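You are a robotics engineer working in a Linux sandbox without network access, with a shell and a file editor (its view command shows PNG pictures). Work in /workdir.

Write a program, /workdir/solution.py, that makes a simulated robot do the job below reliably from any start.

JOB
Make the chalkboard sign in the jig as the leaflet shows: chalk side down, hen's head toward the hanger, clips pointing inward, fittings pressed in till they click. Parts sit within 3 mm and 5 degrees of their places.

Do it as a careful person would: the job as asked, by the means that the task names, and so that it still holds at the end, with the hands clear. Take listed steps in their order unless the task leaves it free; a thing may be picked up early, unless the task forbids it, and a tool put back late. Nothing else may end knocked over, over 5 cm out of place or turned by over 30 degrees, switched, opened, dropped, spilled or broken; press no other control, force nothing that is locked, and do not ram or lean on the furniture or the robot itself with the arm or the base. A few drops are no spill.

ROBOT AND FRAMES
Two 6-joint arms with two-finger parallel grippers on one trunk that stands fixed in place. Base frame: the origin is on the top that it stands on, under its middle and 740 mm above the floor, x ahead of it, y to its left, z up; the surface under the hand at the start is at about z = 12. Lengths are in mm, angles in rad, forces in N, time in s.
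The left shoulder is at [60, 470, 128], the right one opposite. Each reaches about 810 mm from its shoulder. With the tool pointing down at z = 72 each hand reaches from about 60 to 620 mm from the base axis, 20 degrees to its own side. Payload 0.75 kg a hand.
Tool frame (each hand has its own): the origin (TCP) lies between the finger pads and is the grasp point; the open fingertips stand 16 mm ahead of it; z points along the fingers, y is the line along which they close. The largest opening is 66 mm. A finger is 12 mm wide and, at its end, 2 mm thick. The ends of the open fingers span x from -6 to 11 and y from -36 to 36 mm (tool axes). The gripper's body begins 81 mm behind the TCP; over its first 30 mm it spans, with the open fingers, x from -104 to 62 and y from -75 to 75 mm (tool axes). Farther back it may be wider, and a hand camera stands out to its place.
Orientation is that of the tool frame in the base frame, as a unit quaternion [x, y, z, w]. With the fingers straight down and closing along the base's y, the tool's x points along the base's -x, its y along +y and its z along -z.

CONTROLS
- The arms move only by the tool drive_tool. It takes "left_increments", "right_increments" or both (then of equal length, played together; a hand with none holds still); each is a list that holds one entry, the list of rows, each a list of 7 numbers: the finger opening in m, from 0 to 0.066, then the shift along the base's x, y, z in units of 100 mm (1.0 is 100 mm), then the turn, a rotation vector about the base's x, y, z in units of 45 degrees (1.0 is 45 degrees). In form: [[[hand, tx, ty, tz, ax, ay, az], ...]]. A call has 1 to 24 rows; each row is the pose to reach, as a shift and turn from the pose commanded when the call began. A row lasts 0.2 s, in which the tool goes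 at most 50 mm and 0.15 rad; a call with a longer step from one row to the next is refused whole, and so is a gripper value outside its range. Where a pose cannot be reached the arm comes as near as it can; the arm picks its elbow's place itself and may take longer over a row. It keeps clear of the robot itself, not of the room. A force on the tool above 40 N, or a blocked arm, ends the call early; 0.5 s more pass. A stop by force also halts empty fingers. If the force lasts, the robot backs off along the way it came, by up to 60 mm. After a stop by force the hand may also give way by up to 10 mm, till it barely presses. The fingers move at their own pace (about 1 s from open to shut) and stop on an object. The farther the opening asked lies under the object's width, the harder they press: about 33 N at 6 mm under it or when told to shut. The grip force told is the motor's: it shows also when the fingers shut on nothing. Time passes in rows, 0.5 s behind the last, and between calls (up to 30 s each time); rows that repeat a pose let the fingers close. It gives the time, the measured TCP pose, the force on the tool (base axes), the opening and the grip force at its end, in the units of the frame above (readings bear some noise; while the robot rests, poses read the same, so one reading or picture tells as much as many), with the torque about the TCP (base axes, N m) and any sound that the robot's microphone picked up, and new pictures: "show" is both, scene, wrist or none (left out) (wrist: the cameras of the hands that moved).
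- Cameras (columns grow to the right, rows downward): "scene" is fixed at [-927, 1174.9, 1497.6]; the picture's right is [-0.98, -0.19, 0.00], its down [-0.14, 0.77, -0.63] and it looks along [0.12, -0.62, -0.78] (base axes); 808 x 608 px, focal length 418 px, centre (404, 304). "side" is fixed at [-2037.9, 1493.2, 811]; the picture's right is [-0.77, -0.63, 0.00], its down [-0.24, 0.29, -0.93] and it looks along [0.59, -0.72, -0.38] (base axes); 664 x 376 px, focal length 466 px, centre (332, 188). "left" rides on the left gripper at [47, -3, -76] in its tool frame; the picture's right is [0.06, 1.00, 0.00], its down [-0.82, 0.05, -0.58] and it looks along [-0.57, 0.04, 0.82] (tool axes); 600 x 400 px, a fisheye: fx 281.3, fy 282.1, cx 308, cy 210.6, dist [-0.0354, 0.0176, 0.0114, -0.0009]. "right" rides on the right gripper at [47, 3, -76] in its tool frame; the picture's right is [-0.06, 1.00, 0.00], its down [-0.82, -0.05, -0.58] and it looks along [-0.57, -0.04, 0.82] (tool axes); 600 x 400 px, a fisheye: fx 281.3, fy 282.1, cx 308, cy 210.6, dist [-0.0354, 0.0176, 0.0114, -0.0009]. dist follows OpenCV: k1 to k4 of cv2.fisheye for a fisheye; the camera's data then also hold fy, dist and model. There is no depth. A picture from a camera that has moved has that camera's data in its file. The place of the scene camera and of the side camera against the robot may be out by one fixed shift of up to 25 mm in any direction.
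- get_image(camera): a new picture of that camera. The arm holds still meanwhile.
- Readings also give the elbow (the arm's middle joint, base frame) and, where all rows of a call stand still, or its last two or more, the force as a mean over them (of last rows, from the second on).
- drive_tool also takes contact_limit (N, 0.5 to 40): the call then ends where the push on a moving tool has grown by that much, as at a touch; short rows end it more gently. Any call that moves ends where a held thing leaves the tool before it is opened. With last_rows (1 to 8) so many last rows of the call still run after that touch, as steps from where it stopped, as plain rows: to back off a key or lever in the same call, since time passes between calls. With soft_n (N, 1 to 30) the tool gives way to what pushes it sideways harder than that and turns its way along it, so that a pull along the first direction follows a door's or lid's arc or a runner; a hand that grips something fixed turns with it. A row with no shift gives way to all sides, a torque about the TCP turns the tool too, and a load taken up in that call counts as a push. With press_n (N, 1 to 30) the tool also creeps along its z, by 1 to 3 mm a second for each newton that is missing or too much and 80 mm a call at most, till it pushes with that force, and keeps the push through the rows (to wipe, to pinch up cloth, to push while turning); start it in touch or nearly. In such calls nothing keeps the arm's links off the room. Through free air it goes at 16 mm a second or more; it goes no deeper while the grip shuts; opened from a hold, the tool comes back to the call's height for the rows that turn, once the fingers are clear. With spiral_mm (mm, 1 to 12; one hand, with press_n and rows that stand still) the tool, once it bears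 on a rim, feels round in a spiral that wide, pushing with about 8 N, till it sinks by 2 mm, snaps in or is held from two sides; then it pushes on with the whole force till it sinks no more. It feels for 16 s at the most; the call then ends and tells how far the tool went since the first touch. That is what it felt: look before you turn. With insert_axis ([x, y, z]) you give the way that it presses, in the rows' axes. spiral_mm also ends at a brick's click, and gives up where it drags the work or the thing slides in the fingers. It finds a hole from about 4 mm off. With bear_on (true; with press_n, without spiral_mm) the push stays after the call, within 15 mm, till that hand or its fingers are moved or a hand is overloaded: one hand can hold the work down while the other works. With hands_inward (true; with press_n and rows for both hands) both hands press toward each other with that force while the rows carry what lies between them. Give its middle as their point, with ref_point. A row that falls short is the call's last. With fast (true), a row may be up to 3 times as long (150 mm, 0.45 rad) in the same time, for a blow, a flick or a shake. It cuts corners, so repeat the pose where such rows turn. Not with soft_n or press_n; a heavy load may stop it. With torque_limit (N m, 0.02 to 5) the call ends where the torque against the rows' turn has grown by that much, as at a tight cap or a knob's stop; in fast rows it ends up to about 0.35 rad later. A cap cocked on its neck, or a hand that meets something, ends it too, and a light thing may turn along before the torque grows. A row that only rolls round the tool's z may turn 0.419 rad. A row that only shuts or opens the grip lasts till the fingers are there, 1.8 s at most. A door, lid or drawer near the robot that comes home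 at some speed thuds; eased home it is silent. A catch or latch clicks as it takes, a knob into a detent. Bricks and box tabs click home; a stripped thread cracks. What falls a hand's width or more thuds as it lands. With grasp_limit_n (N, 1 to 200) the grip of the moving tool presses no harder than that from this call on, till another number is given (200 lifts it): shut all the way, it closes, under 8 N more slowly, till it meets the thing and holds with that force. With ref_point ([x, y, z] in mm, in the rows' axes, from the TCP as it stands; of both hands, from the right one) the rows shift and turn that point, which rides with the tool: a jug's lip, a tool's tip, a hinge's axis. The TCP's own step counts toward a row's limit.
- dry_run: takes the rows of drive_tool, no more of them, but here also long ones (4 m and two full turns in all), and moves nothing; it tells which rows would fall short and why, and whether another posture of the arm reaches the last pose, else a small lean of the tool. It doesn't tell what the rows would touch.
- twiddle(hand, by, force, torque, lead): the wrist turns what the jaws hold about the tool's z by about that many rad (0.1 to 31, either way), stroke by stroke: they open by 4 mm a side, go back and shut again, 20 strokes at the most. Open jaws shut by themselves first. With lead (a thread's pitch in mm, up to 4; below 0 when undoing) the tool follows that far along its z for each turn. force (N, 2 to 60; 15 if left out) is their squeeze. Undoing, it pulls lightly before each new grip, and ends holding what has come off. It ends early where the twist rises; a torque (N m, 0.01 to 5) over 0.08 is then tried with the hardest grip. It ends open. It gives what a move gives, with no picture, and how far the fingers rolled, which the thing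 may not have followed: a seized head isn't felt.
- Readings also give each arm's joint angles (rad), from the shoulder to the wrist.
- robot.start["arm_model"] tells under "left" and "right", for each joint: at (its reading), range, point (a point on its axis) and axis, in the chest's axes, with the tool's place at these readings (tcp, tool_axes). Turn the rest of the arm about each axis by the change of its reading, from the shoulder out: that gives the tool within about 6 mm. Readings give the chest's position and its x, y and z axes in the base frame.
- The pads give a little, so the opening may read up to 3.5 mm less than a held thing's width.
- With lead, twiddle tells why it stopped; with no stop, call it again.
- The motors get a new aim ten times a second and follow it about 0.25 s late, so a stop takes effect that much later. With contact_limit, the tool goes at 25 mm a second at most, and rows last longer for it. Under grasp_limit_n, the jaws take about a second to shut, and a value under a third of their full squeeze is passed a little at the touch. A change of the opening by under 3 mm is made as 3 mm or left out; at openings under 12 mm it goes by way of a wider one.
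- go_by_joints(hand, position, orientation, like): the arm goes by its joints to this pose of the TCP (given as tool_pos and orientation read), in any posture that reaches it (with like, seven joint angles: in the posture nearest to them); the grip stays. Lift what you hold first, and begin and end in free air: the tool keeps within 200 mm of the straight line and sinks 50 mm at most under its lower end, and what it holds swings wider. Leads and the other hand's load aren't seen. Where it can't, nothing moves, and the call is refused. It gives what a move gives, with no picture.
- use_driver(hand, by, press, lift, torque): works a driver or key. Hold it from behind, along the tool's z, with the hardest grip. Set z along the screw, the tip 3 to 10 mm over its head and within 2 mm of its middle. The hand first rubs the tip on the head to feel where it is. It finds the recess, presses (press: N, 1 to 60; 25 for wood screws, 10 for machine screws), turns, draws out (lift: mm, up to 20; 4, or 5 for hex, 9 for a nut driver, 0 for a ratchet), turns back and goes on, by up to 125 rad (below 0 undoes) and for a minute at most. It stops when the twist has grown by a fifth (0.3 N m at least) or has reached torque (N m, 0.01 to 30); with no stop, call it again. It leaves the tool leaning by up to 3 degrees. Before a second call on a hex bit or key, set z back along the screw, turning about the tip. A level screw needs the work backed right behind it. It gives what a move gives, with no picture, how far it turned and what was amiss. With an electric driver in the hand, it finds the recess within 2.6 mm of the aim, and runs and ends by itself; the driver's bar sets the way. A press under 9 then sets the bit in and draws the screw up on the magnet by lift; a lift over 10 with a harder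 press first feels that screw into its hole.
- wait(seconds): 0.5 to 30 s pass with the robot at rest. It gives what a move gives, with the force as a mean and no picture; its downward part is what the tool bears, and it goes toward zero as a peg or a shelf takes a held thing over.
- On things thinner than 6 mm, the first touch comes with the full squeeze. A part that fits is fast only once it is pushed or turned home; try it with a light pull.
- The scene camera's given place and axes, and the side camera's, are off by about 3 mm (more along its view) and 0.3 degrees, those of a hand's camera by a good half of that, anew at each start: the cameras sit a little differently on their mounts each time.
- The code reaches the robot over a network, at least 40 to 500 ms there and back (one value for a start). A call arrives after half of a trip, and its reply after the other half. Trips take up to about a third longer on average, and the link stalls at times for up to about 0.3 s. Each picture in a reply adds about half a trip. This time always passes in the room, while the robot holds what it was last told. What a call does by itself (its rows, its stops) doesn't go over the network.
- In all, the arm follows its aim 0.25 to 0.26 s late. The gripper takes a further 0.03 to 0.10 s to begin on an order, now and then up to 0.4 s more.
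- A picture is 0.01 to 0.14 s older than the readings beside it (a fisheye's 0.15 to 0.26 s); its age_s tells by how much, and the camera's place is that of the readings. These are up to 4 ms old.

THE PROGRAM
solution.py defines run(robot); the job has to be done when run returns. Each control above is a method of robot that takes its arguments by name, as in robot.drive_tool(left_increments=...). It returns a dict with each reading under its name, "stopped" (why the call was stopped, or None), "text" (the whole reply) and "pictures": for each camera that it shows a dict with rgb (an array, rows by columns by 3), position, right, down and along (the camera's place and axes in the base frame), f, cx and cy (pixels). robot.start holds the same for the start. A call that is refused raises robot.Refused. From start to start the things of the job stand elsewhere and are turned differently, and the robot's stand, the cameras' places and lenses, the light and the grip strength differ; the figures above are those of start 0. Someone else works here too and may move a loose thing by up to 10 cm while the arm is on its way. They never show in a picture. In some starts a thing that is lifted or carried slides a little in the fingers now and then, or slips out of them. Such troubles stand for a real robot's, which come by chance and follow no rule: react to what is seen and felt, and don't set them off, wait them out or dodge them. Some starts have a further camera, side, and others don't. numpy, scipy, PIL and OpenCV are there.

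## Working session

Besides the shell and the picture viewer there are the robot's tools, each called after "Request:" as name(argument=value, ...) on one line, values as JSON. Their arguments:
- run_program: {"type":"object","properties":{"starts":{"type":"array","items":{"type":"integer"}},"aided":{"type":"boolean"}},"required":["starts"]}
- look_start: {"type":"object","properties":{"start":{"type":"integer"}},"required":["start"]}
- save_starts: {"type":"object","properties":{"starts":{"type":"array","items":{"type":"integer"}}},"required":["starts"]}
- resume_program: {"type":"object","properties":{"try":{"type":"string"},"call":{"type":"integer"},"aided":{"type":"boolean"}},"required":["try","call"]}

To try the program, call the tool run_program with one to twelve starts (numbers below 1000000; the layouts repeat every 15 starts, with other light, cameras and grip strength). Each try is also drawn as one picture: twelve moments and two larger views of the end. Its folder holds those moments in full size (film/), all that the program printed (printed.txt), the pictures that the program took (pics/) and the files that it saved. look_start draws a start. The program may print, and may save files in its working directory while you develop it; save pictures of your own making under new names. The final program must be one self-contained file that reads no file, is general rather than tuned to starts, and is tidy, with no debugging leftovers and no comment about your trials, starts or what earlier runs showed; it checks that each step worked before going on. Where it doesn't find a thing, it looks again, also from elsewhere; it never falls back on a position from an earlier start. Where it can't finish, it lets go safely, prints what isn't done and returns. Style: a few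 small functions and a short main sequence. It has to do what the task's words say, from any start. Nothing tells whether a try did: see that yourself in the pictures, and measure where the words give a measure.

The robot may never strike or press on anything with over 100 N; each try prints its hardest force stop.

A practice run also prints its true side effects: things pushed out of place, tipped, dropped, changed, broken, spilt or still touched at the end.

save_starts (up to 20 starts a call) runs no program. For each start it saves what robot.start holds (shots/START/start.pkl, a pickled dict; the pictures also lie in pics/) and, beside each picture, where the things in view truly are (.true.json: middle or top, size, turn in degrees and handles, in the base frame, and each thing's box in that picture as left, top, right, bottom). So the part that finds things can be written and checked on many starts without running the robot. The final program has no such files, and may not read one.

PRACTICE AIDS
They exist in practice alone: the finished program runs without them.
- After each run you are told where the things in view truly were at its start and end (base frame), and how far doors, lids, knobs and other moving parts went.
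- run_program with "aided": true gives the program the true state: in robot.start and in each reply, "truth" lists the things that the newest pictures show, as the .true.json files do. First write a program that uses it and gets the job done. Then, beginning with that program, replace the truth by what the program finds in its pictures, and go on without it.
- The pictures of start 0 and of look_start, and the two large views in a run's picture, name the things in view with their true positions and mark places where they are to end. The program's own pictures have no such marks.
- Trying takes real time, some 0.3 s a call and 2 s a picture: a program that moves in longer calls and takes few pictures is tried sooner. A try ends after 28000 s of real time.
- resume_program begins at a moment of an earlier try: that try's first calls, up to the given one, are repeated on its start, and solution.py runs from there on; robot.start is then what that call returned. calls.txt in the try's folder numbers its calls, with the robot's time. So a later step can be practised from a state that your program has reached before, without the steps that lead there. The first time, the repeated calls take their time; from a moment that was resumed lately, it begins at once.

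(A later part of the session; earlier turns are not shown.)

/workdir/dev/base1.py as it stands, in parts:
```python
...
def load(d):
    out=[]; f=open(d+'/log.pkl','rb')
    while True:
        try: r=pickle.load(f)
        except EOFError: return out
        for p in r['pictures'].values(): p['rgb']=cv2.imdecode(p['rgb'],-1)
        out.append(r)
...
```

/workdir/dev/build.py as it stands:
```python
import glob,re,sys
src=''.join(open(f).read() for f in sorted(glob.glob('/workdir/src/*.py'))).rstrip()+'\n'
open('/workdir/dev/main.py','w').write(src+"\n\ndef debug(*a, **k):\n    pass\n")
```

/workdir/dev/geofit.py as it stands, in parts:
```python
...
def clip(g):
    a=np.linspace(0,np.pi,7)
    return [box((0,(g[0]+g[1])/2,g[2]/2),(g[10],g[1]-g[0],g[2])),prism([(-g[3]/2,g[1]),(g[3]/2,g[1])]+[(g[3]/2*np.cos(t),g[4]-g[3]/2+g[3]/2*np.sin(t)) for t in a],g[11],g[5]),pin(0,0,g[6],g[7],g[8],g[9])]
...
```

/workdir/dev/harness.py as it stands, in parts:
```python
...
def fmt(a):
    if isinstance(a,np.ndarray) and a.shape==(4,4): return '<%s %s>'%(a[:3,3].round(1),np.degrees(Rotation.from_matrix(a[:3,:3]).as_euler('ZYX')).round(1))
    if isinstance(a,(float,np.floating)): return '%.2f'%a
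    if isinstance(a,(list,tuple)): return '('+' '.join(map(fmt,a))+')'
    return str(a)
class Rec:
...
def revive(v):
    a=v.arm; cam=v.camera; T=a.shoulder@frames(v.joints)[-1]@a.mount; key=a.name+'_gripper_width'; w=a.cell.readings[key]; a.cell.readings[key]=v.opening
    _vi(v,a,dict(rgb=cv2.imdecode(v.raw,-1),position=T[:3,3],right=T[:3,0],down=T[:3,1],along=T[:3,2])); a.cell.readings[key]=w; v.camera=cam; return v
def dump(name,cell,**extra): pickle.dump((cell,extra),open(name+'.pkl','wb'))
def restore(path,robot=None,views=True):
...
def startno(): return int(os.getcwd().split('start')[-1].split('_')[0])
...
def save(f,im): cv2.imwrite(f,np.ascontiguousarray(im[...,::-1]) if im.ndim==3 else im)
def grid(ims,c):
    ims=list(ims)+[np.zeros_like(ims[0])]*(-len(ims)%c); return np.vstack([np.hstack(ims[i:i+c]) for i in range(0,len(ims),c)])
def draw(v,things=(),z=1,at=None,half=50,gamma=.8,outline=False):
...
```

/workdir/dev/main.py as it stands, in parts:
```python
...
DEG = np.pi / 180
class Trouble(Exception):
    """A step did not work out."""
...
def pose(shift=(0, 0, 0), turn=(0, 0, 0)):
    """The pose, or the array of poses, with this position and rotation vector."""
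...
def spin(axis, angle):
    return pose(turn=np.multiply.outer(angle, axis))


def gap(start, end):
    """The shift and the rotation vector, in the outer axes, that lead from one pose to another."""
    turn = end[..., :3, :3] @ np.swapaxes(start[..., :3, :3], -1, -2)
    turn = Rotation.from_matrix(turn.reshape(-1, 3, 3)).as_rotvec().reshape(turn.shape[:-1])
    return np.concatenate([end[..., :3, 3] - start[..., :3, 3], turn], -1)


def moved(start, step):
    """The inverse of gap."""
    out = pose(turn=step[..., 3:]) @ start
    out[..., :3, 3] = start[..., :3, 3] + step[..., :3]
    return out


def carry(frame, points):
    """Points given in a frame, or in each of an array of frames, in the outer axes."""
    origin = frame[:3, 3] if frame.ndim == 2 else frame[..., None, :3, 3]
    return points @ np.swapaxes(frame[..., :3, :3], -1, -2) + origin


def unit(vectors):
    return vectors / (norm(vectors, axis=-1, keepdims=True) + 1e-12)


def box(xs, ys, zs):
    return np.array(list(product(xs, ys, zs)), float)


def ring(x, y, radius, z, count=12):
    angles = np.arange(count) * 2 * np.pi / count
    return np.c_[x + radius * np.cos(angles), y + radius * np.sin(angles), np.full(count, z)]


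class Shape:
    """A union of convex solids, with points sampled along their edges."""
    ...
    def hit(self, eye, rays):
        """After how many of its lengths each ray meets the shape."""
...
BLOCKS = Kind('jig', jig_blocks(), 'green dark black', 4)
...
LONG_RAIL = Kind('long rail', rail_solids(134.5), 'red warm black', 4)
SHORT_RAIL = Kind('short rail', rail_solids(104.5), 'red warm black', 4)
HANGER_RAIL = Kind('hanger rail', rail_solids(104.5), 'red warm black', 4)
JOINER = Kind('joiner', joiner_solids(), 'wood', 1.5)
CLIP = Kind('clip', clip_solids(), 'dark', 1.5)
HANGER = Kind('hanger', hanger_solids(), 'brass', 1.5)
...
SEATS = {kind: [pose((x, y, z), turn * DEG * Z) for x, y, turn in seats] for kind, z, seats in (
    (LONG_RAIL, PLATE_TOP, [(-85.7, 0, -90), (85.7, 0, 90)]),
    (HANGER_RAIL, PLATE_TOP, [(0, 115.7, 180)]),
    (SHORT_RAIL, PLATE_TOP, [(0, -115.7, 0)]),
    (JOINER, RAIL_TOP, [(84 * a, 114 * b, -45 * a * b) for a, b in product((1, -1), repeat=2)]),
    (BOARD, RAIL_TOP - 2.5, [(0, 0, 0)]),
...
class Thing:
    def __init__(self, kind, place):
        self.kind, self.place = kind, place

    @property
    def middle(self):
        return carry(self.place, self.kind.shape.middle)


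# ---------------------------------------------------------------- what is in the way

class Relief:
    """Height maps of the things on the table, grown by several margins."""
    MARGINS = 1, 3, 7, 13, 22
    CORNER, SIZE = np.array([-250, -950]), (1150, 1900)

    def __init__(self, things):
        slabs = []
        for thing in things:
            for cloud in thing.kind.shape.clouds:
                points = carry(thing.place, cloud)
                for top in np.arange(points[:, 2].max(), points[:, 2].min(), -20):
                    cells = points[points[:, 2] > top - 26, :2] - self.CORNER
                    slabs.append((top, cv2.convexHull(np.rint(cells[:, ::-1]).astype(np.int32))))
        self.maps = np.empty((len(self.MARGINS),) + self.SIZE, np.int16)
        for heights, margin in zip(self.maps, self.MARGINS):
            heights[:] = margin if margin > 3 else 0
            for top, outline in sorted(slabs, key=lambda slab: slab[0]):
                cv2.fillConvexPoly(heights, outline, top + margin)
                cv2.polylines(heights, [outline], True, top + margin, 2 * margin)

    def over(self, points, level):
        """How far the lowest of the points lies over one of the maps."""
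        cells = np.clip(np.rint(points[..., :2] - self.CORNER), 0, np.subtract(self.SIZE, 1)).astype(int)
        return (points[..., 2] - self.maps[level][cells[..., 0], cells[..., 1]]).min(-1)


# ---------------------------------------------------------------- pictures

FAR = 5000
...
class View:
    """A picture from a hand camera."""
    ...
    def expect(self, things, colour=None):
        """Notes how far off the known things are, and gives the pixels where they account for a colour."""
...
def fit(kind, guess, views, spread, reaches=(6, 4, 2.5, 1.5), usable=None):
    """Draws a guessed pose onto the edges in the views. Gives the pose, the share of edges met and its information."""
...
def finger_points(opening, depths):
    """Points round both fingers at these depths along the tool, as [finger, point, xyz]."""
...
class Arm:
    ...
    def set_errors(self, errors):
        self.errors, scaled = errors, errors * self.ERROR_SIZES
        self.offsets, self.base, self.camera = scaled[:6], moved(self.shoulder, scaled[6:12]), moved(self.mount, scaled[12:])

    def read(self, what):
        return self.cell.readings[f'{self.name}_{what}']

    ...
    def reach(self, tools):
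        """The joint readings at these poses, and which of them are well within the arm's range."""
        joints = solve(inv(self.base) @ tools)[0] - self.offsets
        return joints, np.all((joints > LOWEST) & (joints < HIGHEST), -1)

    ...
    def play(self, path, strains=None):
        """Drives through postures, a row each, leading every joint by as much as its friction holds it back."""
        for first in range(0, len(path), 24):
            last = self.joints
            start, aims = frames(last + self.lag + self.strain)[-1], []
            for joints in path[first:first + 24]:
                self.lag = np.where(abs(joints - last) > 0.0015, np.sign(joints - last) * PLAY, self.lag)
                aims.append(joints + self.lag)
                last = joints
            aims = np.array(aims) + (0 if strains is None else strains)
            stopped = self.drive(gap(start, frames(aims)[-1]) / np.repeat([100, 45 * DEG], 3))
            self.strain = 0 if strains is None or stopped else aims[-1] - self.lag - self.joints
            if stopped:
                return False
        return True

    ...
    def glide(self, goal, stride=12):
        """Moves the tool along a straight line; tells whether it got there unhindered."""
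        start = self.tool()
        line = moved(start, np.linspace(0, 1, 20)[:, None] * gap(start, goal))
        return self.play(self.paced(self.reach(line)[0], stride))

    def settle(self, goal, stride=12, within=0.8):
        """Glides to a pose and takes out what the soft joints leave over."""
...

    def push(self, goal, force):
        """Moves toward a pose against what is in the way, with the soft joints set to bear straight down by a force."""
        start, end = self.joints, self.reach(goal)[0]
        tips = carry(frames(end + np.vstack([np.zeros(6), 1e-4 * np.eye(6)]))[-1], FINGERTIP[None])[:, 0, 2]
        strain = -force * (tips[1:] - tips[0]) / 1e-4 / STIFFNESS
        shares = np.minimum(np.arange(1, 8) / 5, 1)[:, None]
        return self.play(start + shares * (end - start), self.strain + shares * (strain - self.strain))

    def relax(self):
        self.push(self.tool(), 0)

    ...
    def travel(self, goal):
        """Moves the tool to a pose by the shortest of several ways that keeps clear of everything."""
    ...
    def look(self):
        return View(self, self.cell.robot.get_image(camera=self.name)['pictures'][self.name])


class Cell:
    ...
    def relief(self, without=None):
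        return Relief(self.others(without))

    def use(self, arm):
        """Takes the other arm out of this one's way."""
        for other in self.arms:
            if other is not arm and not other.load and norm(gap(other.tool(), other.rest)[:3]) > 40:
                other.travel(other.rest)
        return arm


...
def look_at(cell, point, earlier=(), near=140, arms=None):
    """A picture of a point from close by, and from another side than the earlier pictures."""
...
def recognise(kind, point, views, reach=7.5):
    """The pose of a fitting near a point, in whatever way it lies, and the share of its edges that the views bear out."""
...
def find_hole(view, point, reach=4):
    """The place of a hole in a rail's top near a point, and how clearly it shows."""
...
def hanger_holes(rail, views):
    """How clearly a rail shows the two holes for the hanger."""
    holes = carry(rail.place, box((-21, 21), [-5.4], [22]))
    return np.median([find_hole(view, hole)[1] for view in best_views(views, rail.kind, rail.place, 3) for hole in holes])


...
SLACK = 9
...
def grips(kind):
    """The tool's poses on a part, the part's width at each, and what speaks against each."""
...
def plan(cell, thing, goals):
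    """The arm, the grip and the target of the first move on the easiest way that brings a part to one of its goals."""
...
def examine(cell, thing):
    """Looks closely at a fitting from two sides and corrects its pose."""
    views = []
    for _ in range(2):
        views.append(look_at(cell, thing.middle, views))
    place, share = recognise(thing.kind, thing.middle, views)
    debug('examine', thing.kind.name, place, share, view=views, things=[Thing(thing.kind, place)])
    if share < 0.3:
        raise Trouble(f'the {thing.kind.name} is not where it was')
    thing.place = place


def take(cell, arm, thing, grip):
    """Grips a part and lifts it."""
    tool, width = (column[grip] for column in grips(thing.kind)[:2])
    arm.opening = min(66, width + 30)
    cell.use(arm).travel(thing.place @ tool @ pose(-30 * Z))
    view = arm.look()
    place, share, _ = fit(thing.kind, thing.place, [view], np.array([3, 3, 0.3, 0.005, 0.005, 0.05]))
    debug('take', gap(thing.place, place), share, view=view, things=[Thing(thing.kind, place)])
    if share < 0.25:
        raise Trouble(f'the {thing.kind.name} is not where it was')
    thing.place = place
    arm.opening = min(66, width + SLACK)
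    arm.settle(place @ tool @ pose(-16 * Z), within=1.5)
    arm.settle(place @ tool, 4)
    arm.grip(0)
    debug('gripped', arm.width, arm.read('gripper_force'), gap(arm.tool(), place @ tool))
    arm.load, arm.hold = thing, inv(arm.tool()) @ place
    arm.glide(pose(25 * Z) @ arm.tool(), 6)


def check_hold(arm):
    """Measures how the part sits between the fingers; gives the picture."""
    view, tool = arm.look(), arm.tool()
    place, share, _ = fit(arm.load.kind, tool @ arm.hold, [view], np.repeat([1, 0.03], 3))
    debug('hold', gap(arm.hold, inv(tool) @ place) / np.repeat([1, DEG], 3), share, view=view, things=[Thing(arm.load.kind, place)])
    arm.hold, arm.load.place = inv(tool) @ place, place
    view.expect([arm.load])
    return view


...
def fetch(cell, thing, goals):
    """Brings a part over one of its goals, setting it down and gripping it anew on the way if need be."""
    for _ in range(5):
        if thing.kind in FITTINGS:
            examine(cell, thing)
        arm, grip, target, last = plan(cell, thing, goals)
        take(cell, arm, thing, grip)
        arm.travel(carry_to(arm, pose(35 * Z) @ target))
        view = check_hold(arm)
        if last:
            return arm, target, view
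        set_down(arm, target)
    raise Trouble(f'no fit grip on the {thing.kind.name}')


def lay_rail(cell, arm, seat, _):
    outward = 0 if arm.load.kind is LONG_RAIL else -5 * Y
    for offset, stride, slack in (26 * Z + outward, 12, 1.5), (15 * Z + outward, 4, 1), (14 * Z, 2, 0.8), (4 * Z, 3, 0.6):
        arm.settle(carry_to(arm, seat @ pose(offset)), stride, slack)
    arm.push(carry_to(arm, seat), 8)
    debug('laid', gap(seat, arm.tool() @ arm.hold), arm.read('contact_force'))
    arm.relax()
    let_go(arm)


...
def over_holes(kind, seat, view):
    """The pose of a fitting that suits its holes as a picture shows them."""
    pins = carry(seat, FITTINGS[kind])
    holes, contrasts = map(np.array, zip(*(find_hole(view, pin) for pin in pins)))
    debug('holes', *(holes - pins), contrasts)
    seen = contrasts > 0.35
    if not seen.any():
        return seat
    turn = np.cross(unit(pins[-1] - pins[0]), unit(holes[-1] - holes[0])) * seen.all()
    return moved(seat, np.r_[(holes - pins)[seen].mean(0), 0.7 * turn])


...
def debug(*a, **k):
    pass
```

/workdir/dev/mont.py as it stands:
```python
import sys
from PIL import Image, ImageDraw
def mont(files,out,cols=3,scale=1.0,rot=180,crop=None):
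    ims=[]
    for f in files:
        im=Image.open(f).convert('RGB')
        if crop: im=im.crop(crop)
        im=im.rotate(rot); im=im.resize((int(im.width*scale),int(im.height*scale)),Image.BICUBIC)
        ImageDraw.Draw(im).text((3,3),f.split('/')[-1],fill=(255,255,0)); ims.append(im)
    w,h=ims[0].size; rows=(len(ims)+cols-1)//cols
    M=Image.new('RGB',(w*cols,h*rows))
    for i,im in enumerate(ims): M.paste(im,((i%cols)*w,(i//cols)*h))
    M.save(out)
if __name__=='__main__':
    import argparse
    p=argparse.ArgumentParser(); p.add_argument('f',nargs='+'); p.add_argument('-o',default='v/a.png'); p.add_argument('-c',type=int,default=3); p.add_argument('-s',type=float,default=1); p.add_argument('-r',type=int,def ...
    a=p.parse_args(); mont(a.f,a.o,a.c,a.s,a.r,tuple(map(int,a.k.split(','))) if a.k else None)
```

```bash
cd /workdir && grep -h NOTE runs/008_start*/dbg.txt | cut -c1-250; grep -l spiral runs/*/solution.py; python3 - <<'E'
import re
p='src/e_arm.py'; s=open(p).read()
s=s.replace("""                aims.append(joints + self.lag)
                last = joints
""","""                last = np.where((joints - last) * self.lag < 0, last, joints)
                aims.append(last + self.lag)
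""")
s=s.replace('''    def push(self, goal, force):''','''    @property
    def held(self):
        """The pose of the part in the hand."""
        return self.tool() @ self.hold

    def tool_for(self, place):
        """The tool's pose that puts the part in the hand at a place."""
        return place @ inv(self.hold)

    def swivelled(self, shifts, yaw=0):
        """Tool poses that shift and yaw the part in the hand by the wrist alone, which has hardly any friction."""
        wrist = carry(self.tool(), -200 * Z)
        lever = self.held[:3, 3] - wrist
        turns = yaw * Z + np.cross(Z, shifts - np.cross(yaw * Z, lever)) / lever[2]
        return pose(wrist, turns) @ pose(-wrist) @ self.tool()

    def lower(self, place):
        """Steers the part in the hand down to a place, or till it rests on something; gives the height that is left."""
        heights = []
        for _ in range(20):
            error = gap(self.held, place)
            heights.append(-error[2])
            debug(' lower', -error / np.repeat([1, DEG], 3), self.read('contact_force'))
            if heights[-1] < 0.5 or (len(heights) > 2 and heights[-3] - heights[-1] < 1.3):
                break
            goal = pose(-np.clip(heights[-1] / 4, 2.5, 8) * Z) @ self.swivelled(error[:3], error[5])
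            self.play(np.linspace(self.joints, self.reach(goal)[0], 3)[1:], self.strain)
        return heights[-1]

    def stir(self, radius):
        """Slides the part in the hand once round a small circle, bearing on as before."""
        circle = np.vstack([ring(0, 0, radius, 0, 16), radius * X, 0 * X])
        self.play(self.reach(self.swivelled(circle))[0], self.strain)

    def push(self, goal, force):''')
open(p,'w').write(s)
E
cat > src/i_handling.py <<'E'
# ---------------------------------------------------------------- picking up and putting down

def examine(cell, thing):
    """Looks closely at a fitting from two sides and corrects its pose."""
    views = []
    for _ in range(2):
        views.append(look_at(cell, thing.middle, views))
    place, share = recognise(thing.kind, thing.middle, views)
    debug('examine', thing.kind.name, place, share, view=views, things=[Thing(thing.kind, place)])
    if share < 0.3:
        raise Trouble(f'the {thing.kind.name} is not where it was')
    thing.place = place


def take(cell, arm, thing, grip):
    """Grips a part and lifts it."""
    tool, width = (column[grip] for column in grips(thing.kind)[:2])
    arm.opening = min(66, width + 30)
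    cell.use(arm).travel(thing.place @ tool @ pose(-30 * Z))
    view = arm.look()
    place, share, _ = fit(thing.kind, thing.place, [view], np.array([3, 3, 0.3, 0.005, 0.005, 0.05]))
    debug('take', gap(thing.place, place), share, view=view, things=[Thing(thing.kind, place)])
    if share < 0.25:
        raise Trouble(f'the {thing.kind.name} is not where it was')
    thing.place = place
    arm.opening = min(66, width + SLACK)
    arm.settle(place @ tool @ pose(-16 * Z), within=1.5)
    arm.settle(place @ tool, 4)
    arm.grip(0)
    debug('gripped', arm.width, arm.read('gripper_force'), gap(arm.tool(), place @ tool))
    arm.load, arm.hold = thing, pose((inv(arm.tool()) @ place @ tool)[:3, 3] * (1, 0, 1)) @ inv(tool)
    arm.glide(pose(30 * Z) @ arm.tool(), 6)


def check_hold(arm):
    """Measures how the part sits between the fingers; gives the picture."""
    view = arm.look()
    view.camera = arm.camera
    hold, share, _ = fit(arm.load.kind, arm.hold, [view], np.array([1, 0.5, 1, 0.01, 0.03, 0.02]))
    view.camera, arm.load.place = arm.tool() @ arm.camera, arm.tool() @ hold
    debug('hold', gap(arm.hold, hold) / np.repeat([1, DEG], 3), share, view=view, things=[arm.load])
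    arm.hold = hold
    view.expect([arm.load])
    return view


def let_go(arm):
    arm.relax()
    arm.load.place, arm.load = arm.held, None
    arm.grip(min(66, arm.width + SLACK))
    arm.glide(arm.tool() @ pose(-30 * Z), 6)


def set_down(arm, place):
    arm.travel(arm.tool_for(pose(30 * Z) @ place))
    check_hold(arm)
    arm.settle(arm.tool_for(pose(10 * Z) @ place), 8, 2)
    arm.lower(place)
    let_go(arm)


def fetch(cell, thing, goals):
    """Takes a part in a grip that suits one of its goals, setting it down and gripping it anew if need be."""
    for _ in range(5):
        if thing.kind in PINS:
            examine(cell, thing)
        arm, grip, target, last = plan(cell, thing, goals)
        take(cell, arm, thing, grip)
        if last:
            return arm, target
        set_down(arm, target)
    raise Trouble(f'no fit grip on the {thing.kind.name}')


def lay_rail(cell, arm, seat):
    arm.travel(arm.tool_for(pose(38 * Z) @ seat))
    check_hold(arm)
    outward = 0 if arm.load.kind is LONG_RAIL else -5 * Y
    arm.settle(arm.tool_for(seat @ pose(30 * Z + outward)), 8, 1.5)
    arm.lower(seat @ pose(19 * Z + outward))
    arm.lower(seat @ pose(0.4 * Y - Z))
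    debug('laid', gap(seat, arm.held) / np.repeat([1, DEG], 3), arm.read('contact_force'))
    let_go(arm)


PINS = {JOINER: box((-12, 12), [0], [0]), CLIP: np.zeros((1, 3)), HANGER: box((-21, 21), [0], [0])}


def vantage(arm, seat):
    """A pose over a seat from which the camera sees the holes past the fitting in the hand."""
    kind, shifts = arm.load.kind, box(range(-60, 11, 10), (-20, 0, 20), (-20, 0))
    tools = pose(32 * Z) @ arm.tool_for(seat) @ pose(shifts)
    rims = carry(seat, np.vstack([ring(x, y, 9, 0) for x, y, _ in PINS[kind]]))
    hand = Shape([carry(arm.hold, solid) for solid in kind.shape.solids] + list(finger_points(arm.width, (-30, 16))), 20)
    eye = arm.camera[:3, 3]
    hidden = [np.isfinite(hand.hit(eye, points - eye)).mean() for points in carry(inv(tools), rims)]
    joints, good = arm.reach(tools)
    room = arm.room(joints, arm.cell.relief(arm.load), arm.width, carry(arm.hold, kind.shape.points[::5]))
    return tools[np.argmin(norm(shifts, axis=1) / 500 + hidden + np.array([9, 0.5, 0.1, 0])[room * good])]


def over_holes(kind, seat, view):
    """The pose of a fitting that suits its holes as a picture shows them."""
    pins = carry(seat, PINS[kind])
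    holes, contrasts = map(np.array, zip(*(find_hole(view, pin) for pin in pins)))
    debug('holes', *(holes - pins), contrasts, 'pitch', norm(holes[0] - holes[-1]))
    seen = contrasts > 0.35
    if not seen.any():
        return seat
    turn = np.cross(unit(pins[-1] - pins[0]), unit(holes[-1] - holes[0])) * seen.all()
    return moved(seat, np.r_[(holes - pins)[seen].mean(0), 0.8 * turn])


def feed(arm, seat):
    """Feeds a fitting's pins into their holes; tells whether they went in."""
    arm.travel(vantage(arm, seat))
    aim = over_holes(arm.load.kind, seat, check_hold(arm))
    arm.settle(arm.tool_for(pose(22 * Z) @ aim), 12, 1.5)
    arm.lower(pose(4 * Z) @ aim)
    for radius in 1, 1.8, 2.6:
        if gap(seat, arm.held)[2] > 6.5:
            arm.stir(radius)
            debug(' stir', radius, gap(aim, arm.held) / np.repeat([1, DEG], 3), arm.read('contact_force'))
    return gap(seat, arm.held)[2] <= 6.5


def plug(cell, arm, seat):
    """Puts a fitting into its holes and presses it home."""
    if not any(feed(arm, seat) for _ in range(3)):
        raise Trouble(f'the {arm.load.kind.name} does not go into its holes')
    cell.heard = ''
    for force in 8, 18, 26, 32:
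        goal = seat.copy()
        goal[:3, 3] = np.minimum(arm.held[:3, 3] - Z, (np.inf, np.inf, seat[2, 3]))
        arm.push(arm.tool_for(goal), force)
        debug(force, gap(seat, arm.held) / np.repeat([1, DEG], 3), arm.read('contact_force'), arm.width)
        if 'snap' in cell.heard and force > 20:
            break
    let_go(arm)


E
python3 dev/build.py && cat > solution.py <<'E'
import sys; sys.path.insert(0,'/workdir/dev')
from harness import *
def run(robot):
    r=Rec(robot); D=r.debug; cell,_=restore('/workdir/runs/008_start%d/e.pkl'%startno(),r)
    S=[t for t in cell.things if t.kind is SHORT_RAIL]
    for v in cell.views: v.expect(cell.things)
    h=[hanger_holes(t,cell.views) for t in S]; D(h); S[np.argmax(h)].kind=HANGER_RAIL
    for kind in LONG_RAIL,HANGER_RAIL,SHORT_RAIL,JOINER:
        seats=[cell.jig@x for x in SEATS[kind]]
        for t in [t for t in cell.things if t.kind is kind]:
            arm,target=fetch(cell,t,seats+[x@spin(Z,np.pi) for x in seats if kind is JOINER]); (plug if kind is JOINER else lay_rail)(cell,arm,target)
            t.place=target; seats=[x for x in seats if norm(gap(x,target)[:3])>1]; dump('n%d'%r.n,cell)
E
python3 -c "import ast;ast.parse(open('dev/main.py').read())" && echo built
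```

```text
[138 981s/58] NOTE right hand out of reach, approached as far as the arm can: row 3 (row 3: the arm would meet the robot's body; short by 4.0 mm and 0.105 rad)
[140 985s/58] NOTE right hand out of reach, approached as far as the arm can: row 1 (row 1: the arm would meet the robot's body; short by 1.0 mm and 0.087 rad)
[138 979s/58] NOTE right hand out of reach, approached as far as the arm can: row 15 (row 15: the arm would meet the robot's body; short by 3.0 mm and 0.0 rad)
[140 985s/58] NOTE right hand out of reach, approached as far as the arm can: row 4 (row 4: the arm would meet the robot's body; short by 8.0 mm and 0.122 rad)
[142 989s/58] NOTE right hand out of reach, approached as far as the arm can: row 1 (row 1: the arm would meet the robot's body; short by 6.0 mm and 0.087 rad)
built
```

Request:
resume_program(try="008_start1", call=75)

```text
start 1: the program crashed; ended at 468 s after 173 calls; force stops 0; side effects: sg key1 is still touched; picture: runs/022_start1/film.png
truly, at the start (base frame, mm): long rail middle [172.0, 251.0, 11.0], turned 88.0 degrees; short rail middle [257.0, 324.0, 11.0], turned -102.0 degrees; long rail middle [401.0, 362.0, 11.0], turned -92.0 degrees; hanger rail middle [481.0, 297.0, 11.0], turned 94.0 degrees; hen chalkboard middle [475.0, -285.0, 78.0], turned -90.0 degrees; bow tie joiner middle [429.0, -226.0, 11.0], turned -67.0 degrees; bow tie joiner middle [433.0, -449.0, 11.0], turned 129.0 degrees; bow tie joiner middle [184.0, -20.0, 11.0], turned -64.0 degrees; bow tie joiner middle [599.0, -338.0, 11.0], turned -136.0 degrees; retaining clip middle [276.0, -463.0, 7.0], turned -176.0 degrees; retaining clip middle [108.0, -235.0, 7.0], turned 66.0 degrees; retaining clip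 middle [631.0, -239.0, 7.0], turned -141.0 degrees; retaining clip middle [109.0, -174.0, 7.0], turned 100.0 degrees; picture hanger middle [420.0, -304.0, 13.0], turned -16.0 degrees; orange pumpkin slat middle [305.0, -513.0, 78.0], turned 0.0 degrees; cream pumpkin slat middle [305.0, -554.0, 78.0], turned 0.0 degrees
truly, at the end (base frame, mm): long rail middle [264.0, 31.0, 23.0], turned -90.0 degrees; short rail middle [351.0, -86.0, 23.0], turned 0.0 degrees; long rail middle [436.0, 31.0, 23.0], turned 90.0 degrees; hanger rail middle [350.0, 146.0, 23.0], turned 180.0 degrees; hen chalkboard middle [475.0, -285.0, 78.0], turned -90.0 degrees; bow tie joiner middle [429.0, -226.0, 11.0], turned -67.0 degrees; bow tie joiner middle [268.0, -82.0, 44.0], turned 90.0 degrees; bow tie joiner middle [184.0, -20.0, 11.0], turned -64.0 degrees; bow tie joiner middle [599.0, -338.0, 11.0], turned -136.0 degrees; retaining clip middle [276.0, -463.0, 7.0], turned -176.0 degrees; retaining clip middle [108.0, -235.0, 7.0], turned 66.0 degrees; retaining clip middle [631.0, -239.0, 7.0], turned -141.0 degrees; retaining clip middle [109.0, -174.0, 7.0], turned 100.0 degrees; picture hanger middle [420.0, -304.0, 13.0], turned -16.0 degrees; leaflet middle [634.0, 30.0, 133.0], turned -90.0 degrees; gift crate middle [210.0, 765.0, 23.0], turned -90.0 degrees
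Traceback (most recent call last):
  File "solution.py", line 11, in run
    arm,target=fetch(cell,t,seats+[x@spin(Z,np.pi) for x in seats if kind is JOINER]); (plug if kind is JOINER else lay_rail)(cell,arm,target)
                                                                                       ~~~~~~~~~~~~~~~~~~~~~~~~~~~~~~~~~~~~~~^^^^^^^^^^^^^^^^^
  File "/workdir/dev/main.py", line 1217, in plug
    raise Trouble(f'the {arm.load.kind.name} does not go into its holes')
main.Trouble: the joiner does not go into its holes
```

```bash
cd /workdir && cat > dev/show.sh <<'E'
#!/bin/bash
# usage: show.sh rundir pattern
grep -E "${2:-.}" /workdir/runs/$1/dbg.txt | sed -E -e 's/^\[([0-9]+) [^]]*\]/\1/' -e 's/  */ /g' -e 's/\[ /[/g' -e 's/ \]/]/g' -e 's/([0-9]\.[0-9])0\b/\1/g' -e 's/-?0\. /0 /g' | cut -c1-${3:-170}
E
chmod +x dev/show.sh; dev/show.sh 022_start1 'hold|laid|holes|stir|NOTE|\] [0-9]+ '; tail -1 runs/022_start1/dbg.txt
```

```text
11 hold [0.03 0.36 0.76 0.3 -0.02 -0.07] 0.84
25 laid [0.78 -1.38 -0.56 -0.74 0.04 0.02] (-0.2 -0.8 8.2)
41 hold [0.17 0.36 0.89 0.23 0.14 0.15] 0.73
57 laid [0.44 0.62 -0.51 -0.91 -0.39 -0.05] (2.0 -1.9 5.2)
73 hold [0.2 0.37 0.27 0.16 0.32 -0.29] 0.7
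87 laid [0.22 -0.99 -0.77 -2.16 -0.73 -0.17] (-0.3 0.3 13.6)
104 hold [-0.22 0.16 0.5 0.04 0.42 -0.26] 0.76
114 laid [0.35 -0.88 8.01 1.49 -0.56 -0.26] (1.8 -3.6 1.7)
134 hold [0.3 -0.03 1.36 -0.04 -0.27 0.23] 0.74
134 holes [-0.5 2.25 0.] [-0.5 1.5 0.] [1.27 1.27] pitch 24.53
143 stir 1 [0.27 1.15 7.57 0.65 -0.5 0.16] (-1.9 -2.5 10.2)
144 stir 1.8 [0.32 1.18 7.6 0.74 -0.71 0.31] (1.1 1.6 12.5)
145 stir 2.6 [0.05 0.53 7.46 0.6 -0.4 0.16] (1.0 0.6 11.8)
147 hold [-0.2 -0.01 0.25 -0.04 0.12 0.23] 0.75
147 holes [-0.5 2. 0.] [-0.25 1.75 0.] [1.26 1.18] pitch 24.35
157 stir 1 [-0.15 0.55 7.48 0.03 0.08 0.21] (-0.7 0.9 11.8)
158 stir 1.8 [0.1 0.62 7.45 -0.06 0.29 -0.04] (-1.3 -0.9 11.5)
159 stir 2.6 [0.31 0.62 7.16 -0.06 0.29 -0.04] (-0.9 1.2 10.7)
161 hold [-0.11 0.01 0.24 -0.02 0.21 0.01] 0.78
161 holes [-0.25 2.5 0.] [0.75 1.25 0.] [1.3 1.2] pitch 25.59
171 stir 1 [0.69 0.89 7.11 -0.04 -0.17 -0.12] (2.6 3.4 12.2)
172 stir 1.8 [0.79 0.79 7.11 -0.04 -0.17 0.03] (-1.3 -1.9 10.1)
173 stir 2.6 [0.8 0.29 7.06 -0.36 -0.3 0.04] (0.4 -0.2 11.9)
[173 296s/11]  stir 2.60 [ 0.8   0.29  7.06 -0.36 -0.3   0.04] (0.40 -0.20 11.90)
```

```bash
cd /workdir && dev/show.sh 022_start1 'lower|settle' | awk '($1>=11 && $1<=25) || ($1>=104 && $1<=114) || ($1>=134 && $1<=157)'; rm -f v/a.png; python3 dev/mont.py runs/022_start1/dbg/{0134,0147,0161}_hold.png -c 3 -s 1.2 -r 0 -k 250,30,700,400
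```

```text
14 settle 2 [-0.19 -1.15 0.68] [-0.39 -0.25 -0.13]
14 lower [0.08 1.31 10.34 0.39 0.25 0.13] (1.0 -1.6 -7.2)
15 lower [0.42 -0.2 10.17 -0.1 0.4 0.04] (3.6 -7.0 -1.1)
16 lower [0.85 -0.69 9.43 -0.34 0.31 0.04] (2.2 -5.6 0.7)
16 lower [0.45 -0.7 29.43 -0.34 0.31 0.04] (2.2 -5.6 0.7)
17 lower [-0.05 -0.37 26.3 -0.51 0.3 0.04] (1.0 -2.1 3.3)
18 lower [-0.31 0.49 20.38 -0.58 0.21 0.03] (0.1 -0.3 2.8)
19 lower [-0.01 -0.01 16.28 -0.58 0.21 0.03] (0.2 -1.3 3.4)
20 lower [0.2 -0.81 11.68 -0.58 0.22 0.03] (0.0 -1.1 2.1)
21 lower [-0.25 0.87 6.61 -0.35 0.31 0.03] (-0.8 3.1 0.7)
22 lower [-0.49 1.44 3.37 0.05 0.41 0.03] (-1.8 4.4 1.2)
23 lower [0.2 -0.62 1.67 -0.58 0.22 0.02] (0.3 1.9 3.2)
24 lower [0.2 -1.19 1.14 -0.75 0.21 0.02] (1.1 -1.0 4.5)
25 lower [0.38 -1.38 0.44 -0.74 0.04 0.02] (-0.2 -0.8 8.2)
106 settle 1 [0.02 0.45 0.6] [-0.03 0.34 -0.13]
106 lower [0.09 -0.42 10.45 0.03 -0.34 0.13] (-4.9 18.8 -0.5)
107 lower [-1. 0.57 4.15 0.52 0.03 -0.33] (2.2 -8.9 0.4)
108 lower [-1. 0.68 4.05 0.48 0.03 -0.22] (-3.1 15.3 -0.4)
109 lower [-0.37 -0.77 0.86 -0.05 -0.15 -0.02] (1.2 -4.4 1.7)
110 lower [0.97 0.24 1.06 0.12 -0.62 0.28] (-6.3 19.5 -0.9)
111 lower [0.34 0.13 -0.26 0.15 -0.47 0.16] (0.7 -4.3 1.7)
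111 lower [0.38 -5.27 19.74 0.15 -0.47 0.16] (0.7 -4.3 1.7)
112 lower [-0.69 0.05 9.03 1.51 0.04 -0.03] (3.9 -12.4 1.3)
113 lower [0.35 0.79 9.73 1.85 -0.42 0.1] (-2.7 11.4 0.4)
114 lower [0.35 -1.28 9.01 1.49 -0.56 -0.26] (1.8 -3.6 1.7)
135 settle 0 [1.02 0.81 0.45] [-0.13 -0.16 -0.08]
135 lower [-1.07 -0.76 17.54 0.13 0.16 0.08] (-4.0 -8.0 0.1)
136 lower [0.66 2.4 15.65 0.67 -0.24 0.08] (-0.2 1.5 3.0)
137 lower [0.92 0.27 12.01 0.36 -0.36 -0.44] (1.1 2.3 3.8)
138 lower [0.26 -0.98 8.33 -0.1 -0.18 -0.29] (-0.9 -2.0 1.5)
139 lower [0.07 -0.23 6.96 0.05 -0.25 0.06] (1.8 1.2 3.9)
140 lower [-0.28 0.07 4.45 0.07 0 0.16] (1.0 1.6 3.5)
141 lower [0.05 0.51 3.68 0.22 -0.06 -0.1] (2.2 3.5 11.6)
142 lower [0.13 0.97 3.63 0.46 -0.33 -0.2] (1.8 3.4 12.7)
149 settle 1 [-0.71 -0.9 -0.96] [0.07 -0.05 -0.1]
149 lower [0.7 0.88 18.95 -0.07 0.05 0.1] (-5.5 -9.2 -0.9)
150 lower [0.36 1.7 16.16 -0.01 0.19 0.2] (0.9 1.3 2.3)
151 lower [0.22 0.17 12.3 -0.36 0.41 0.09] (0.8 1.6 3.3)
152 lower [1.02 -0.59 9.29 -0.48 0.12 -0.28] (0.2 2.2 3.1)
153 lower [0.32 -0.83 6.96 -0.62 0.42 0.23] (1.9 1.0 2.2)
154 lower [-0.52 0.36 3.91 -0.25 0.7 -0.04] (1.4 1.8 4.0)
155 lower [-0.49 0.48 3.62 -0.2 0.6 -0.04] (-1.6 -2.1 6.4)
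156 lower [-0.38 0.54 3.5 -0.31 0.56 -0.19] (-0.6 -1.1 12.5)
```

View /workdir/v/a.png

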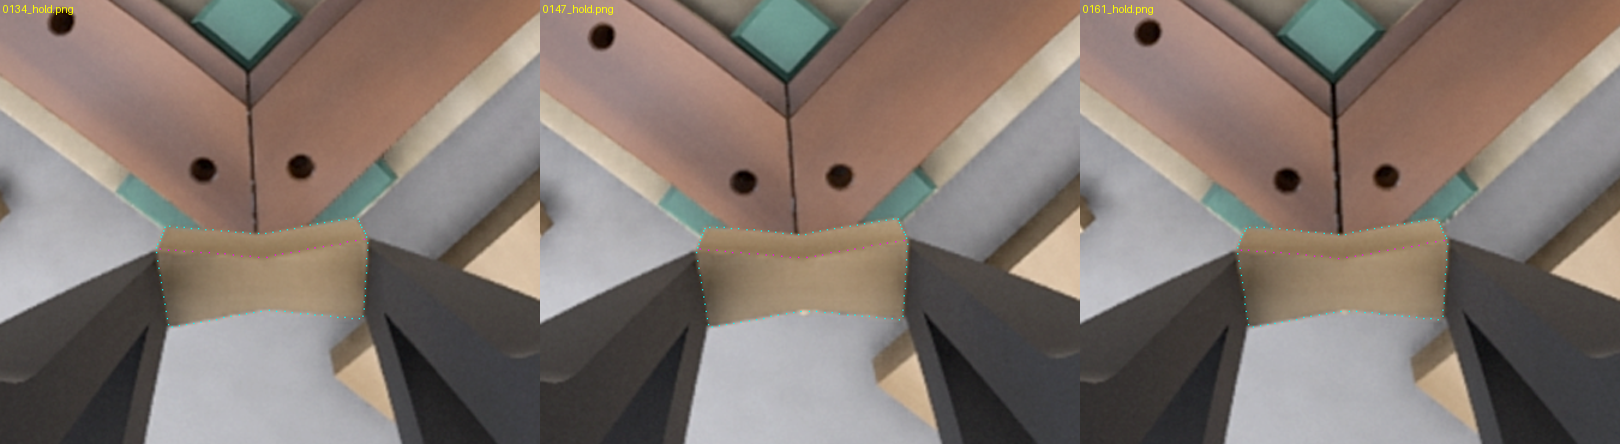

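```bash
cd /workdir && cat >> dev/harness.py <<'E'
def dbgview(cell,f):
    name,errors,grey,state,things=pickle.load(open(f,'rb')); v=M.View.__new__(M.View); v.__dict__.update(state)
    v.arm=cell.arms[name=='right']; v.arm.set_errors(errors); v.arm.grey=grey; return revive(v),things
E
cat > dev/t19.py <<'E'
from harness import *
cell,_=restore('runs/008_start1/e.pkl',views=False); print(fmt(cell.jig))
ims=[]
for f in sorted(glob.glob('runs/022_start1/dbg/*_hold.pkl')+glob.glob('runs/020_start1/dbg/*_hold.pkl')):
    v,th=dbgview(cell,f); a=v.arm
    rails=[Thing(k,cell.jig@x) for k in(LONG_RAIL,HANGER_RAIL,SHORT_RAIL) for x in SEATS[k]] if th[0].kind is JOINER else []
    v.expect(th+rails)
    p,s,_=fit(BLOCKS,cell.jig,[v],np.array([5,5,5,1e-5,1e-5,1e-5]),(8,5,3,2))
    T=a.tool(v.joints)
    print(f[5:],a.name,th[0].kind.name,'jig',gap(cell.jig,p)[:3],'%.2f'%s,'toolx',T[:3,0],'hold',fmt(inv(T)@th[0].place))
    if rails: ims.append(draw(v,th,z=4,at=th[0].middle,half=70))
save('v/a.png',grid(ims[:6],3))
E
rm -f v/a.png; python3 dev/t19.py
```

```text
<[350.5  32.2   0. ] [0.4 0.  0. ]>
020_start1/dbg/0011_hold.pkl left long rail jig [0.27 0.06 0.46] 0.60 toolx [0.01 1.   0.01] hold <[ 3.7  0.2 22.8] [-180.    -0.   179.3]>
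020_start1/dbg/0047_hold.pkl left long rail jig [ 0.6  -0.79  0.11] 0.61 toolx [ 0.01 -0.99  0.14] hold <[ 0.3  0.3 21.9] [179.6  10.2 179.2]>
020_start1/dbg/0080_hold.pkl left hanger rail jig [-0.19 -0.27  0.01] 0.50 toolx [ 1. -0. -0.] hold <[ 2.7  0.4 22.5] [179.7  -0.2 179.8]>
020_start1/dbg/0105_hold.pkl left short rail jig [-0.03 -1.45 -0.61] 0.54 toolx [ 0.82 -0.    0.57] hold <[-5.1  0.1 19.4] [  -0.3  -34.7 -179.9]>
020_start1/dbg/0147_hold.pkl right joiner jig [0.21 0.07 0.21] 0.68 toolx [-0.69 -0.72  0.02] hold <[ 3.6  0.  18.1] [-90.2  -0.2 179.9]>
020_start1/dbg/0180_hold.pkl right joiner jig [ 0.43 -0.25  0.06] 0.51 toolx [-0.71  0.7  -0.03] hold <[ 3.4  0.1 17.9] [  90.6    1.  -179.8]>
020_start1/dbg/0213_hold.pkl left joiner jig [ 0.52 -0.45  0.22] 0.66 toolx [ 0.7   0.72 -0.03] hold <[ 2.5  0.3 18.5] [  90.5    0.1 -179.6]>
020_start1/dbg/0240_hold.pkl right joiner jig [ 0.59  0.16 -0.18] 0.65 toolx [0.61 0.62 0.48] hold <[-2.8 -0.1 17.3] [-179.8   30.1 -179.7]>
022_start1/dbg/0011_hold.pkl left long rail jig [-0.2   0.54  0.46] 0.66 toolx [-0.    1.    0.01] hold <[ 3.5  0.3 23.3] [179.9   0.1 179.7]>
022_start1/dbg/0041_hold.pkl left long rail jig [ 0.4  -0.95  0.5 ] 0.59 toolx [ 0.01 -0.99  0.14] hold <[-0.1  0.6 22. ] [-179.9    9.9  179.8]>
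022_start1/dbg/0073_hold.pkl left hanger rail jig [ 0.05 -0.39  0.22] 0.53 toolx [ 1.    0.01 -0.01] hold <[ 3.   0.4 22.8] [179.6  -0.3 179.8]>
022_start1/dbg/0104_hold.pkl left short rail jig [-0.56 -1.13 -0.42] 0.56 toolx [0.82 0.01 0.58] hold <[-4.4  0.2 19.9] [  -0.4  -34.7 -180. ]>
022_start1/dbg/0134_hold.pkl right joiner jig [-0.23  0.9  -0.42] 0.65 toolx [ 0.7   0.72 -0.  ] hold <[ 3.3 -0.9 18. ] [ 90.3  -0.  179.7]>
022_start1/dbg/0147_hold.pkl right joiner jig [-0.28  0.37 -0.26] 0.64 toolx [0.71 0.71 0.01] hold <[ 3.2 -0.7 18.5] [ 90.6   0.1 179.8]>
022_start1/dbg/0161_hold.pkl right joiner jig [-0.04  0.94 -0.05] 0.56 toolx [0.69 0.72 0.01] hold <[ 3.4 -1.  18.5] [  90.6    0.1 -179.9]>
```

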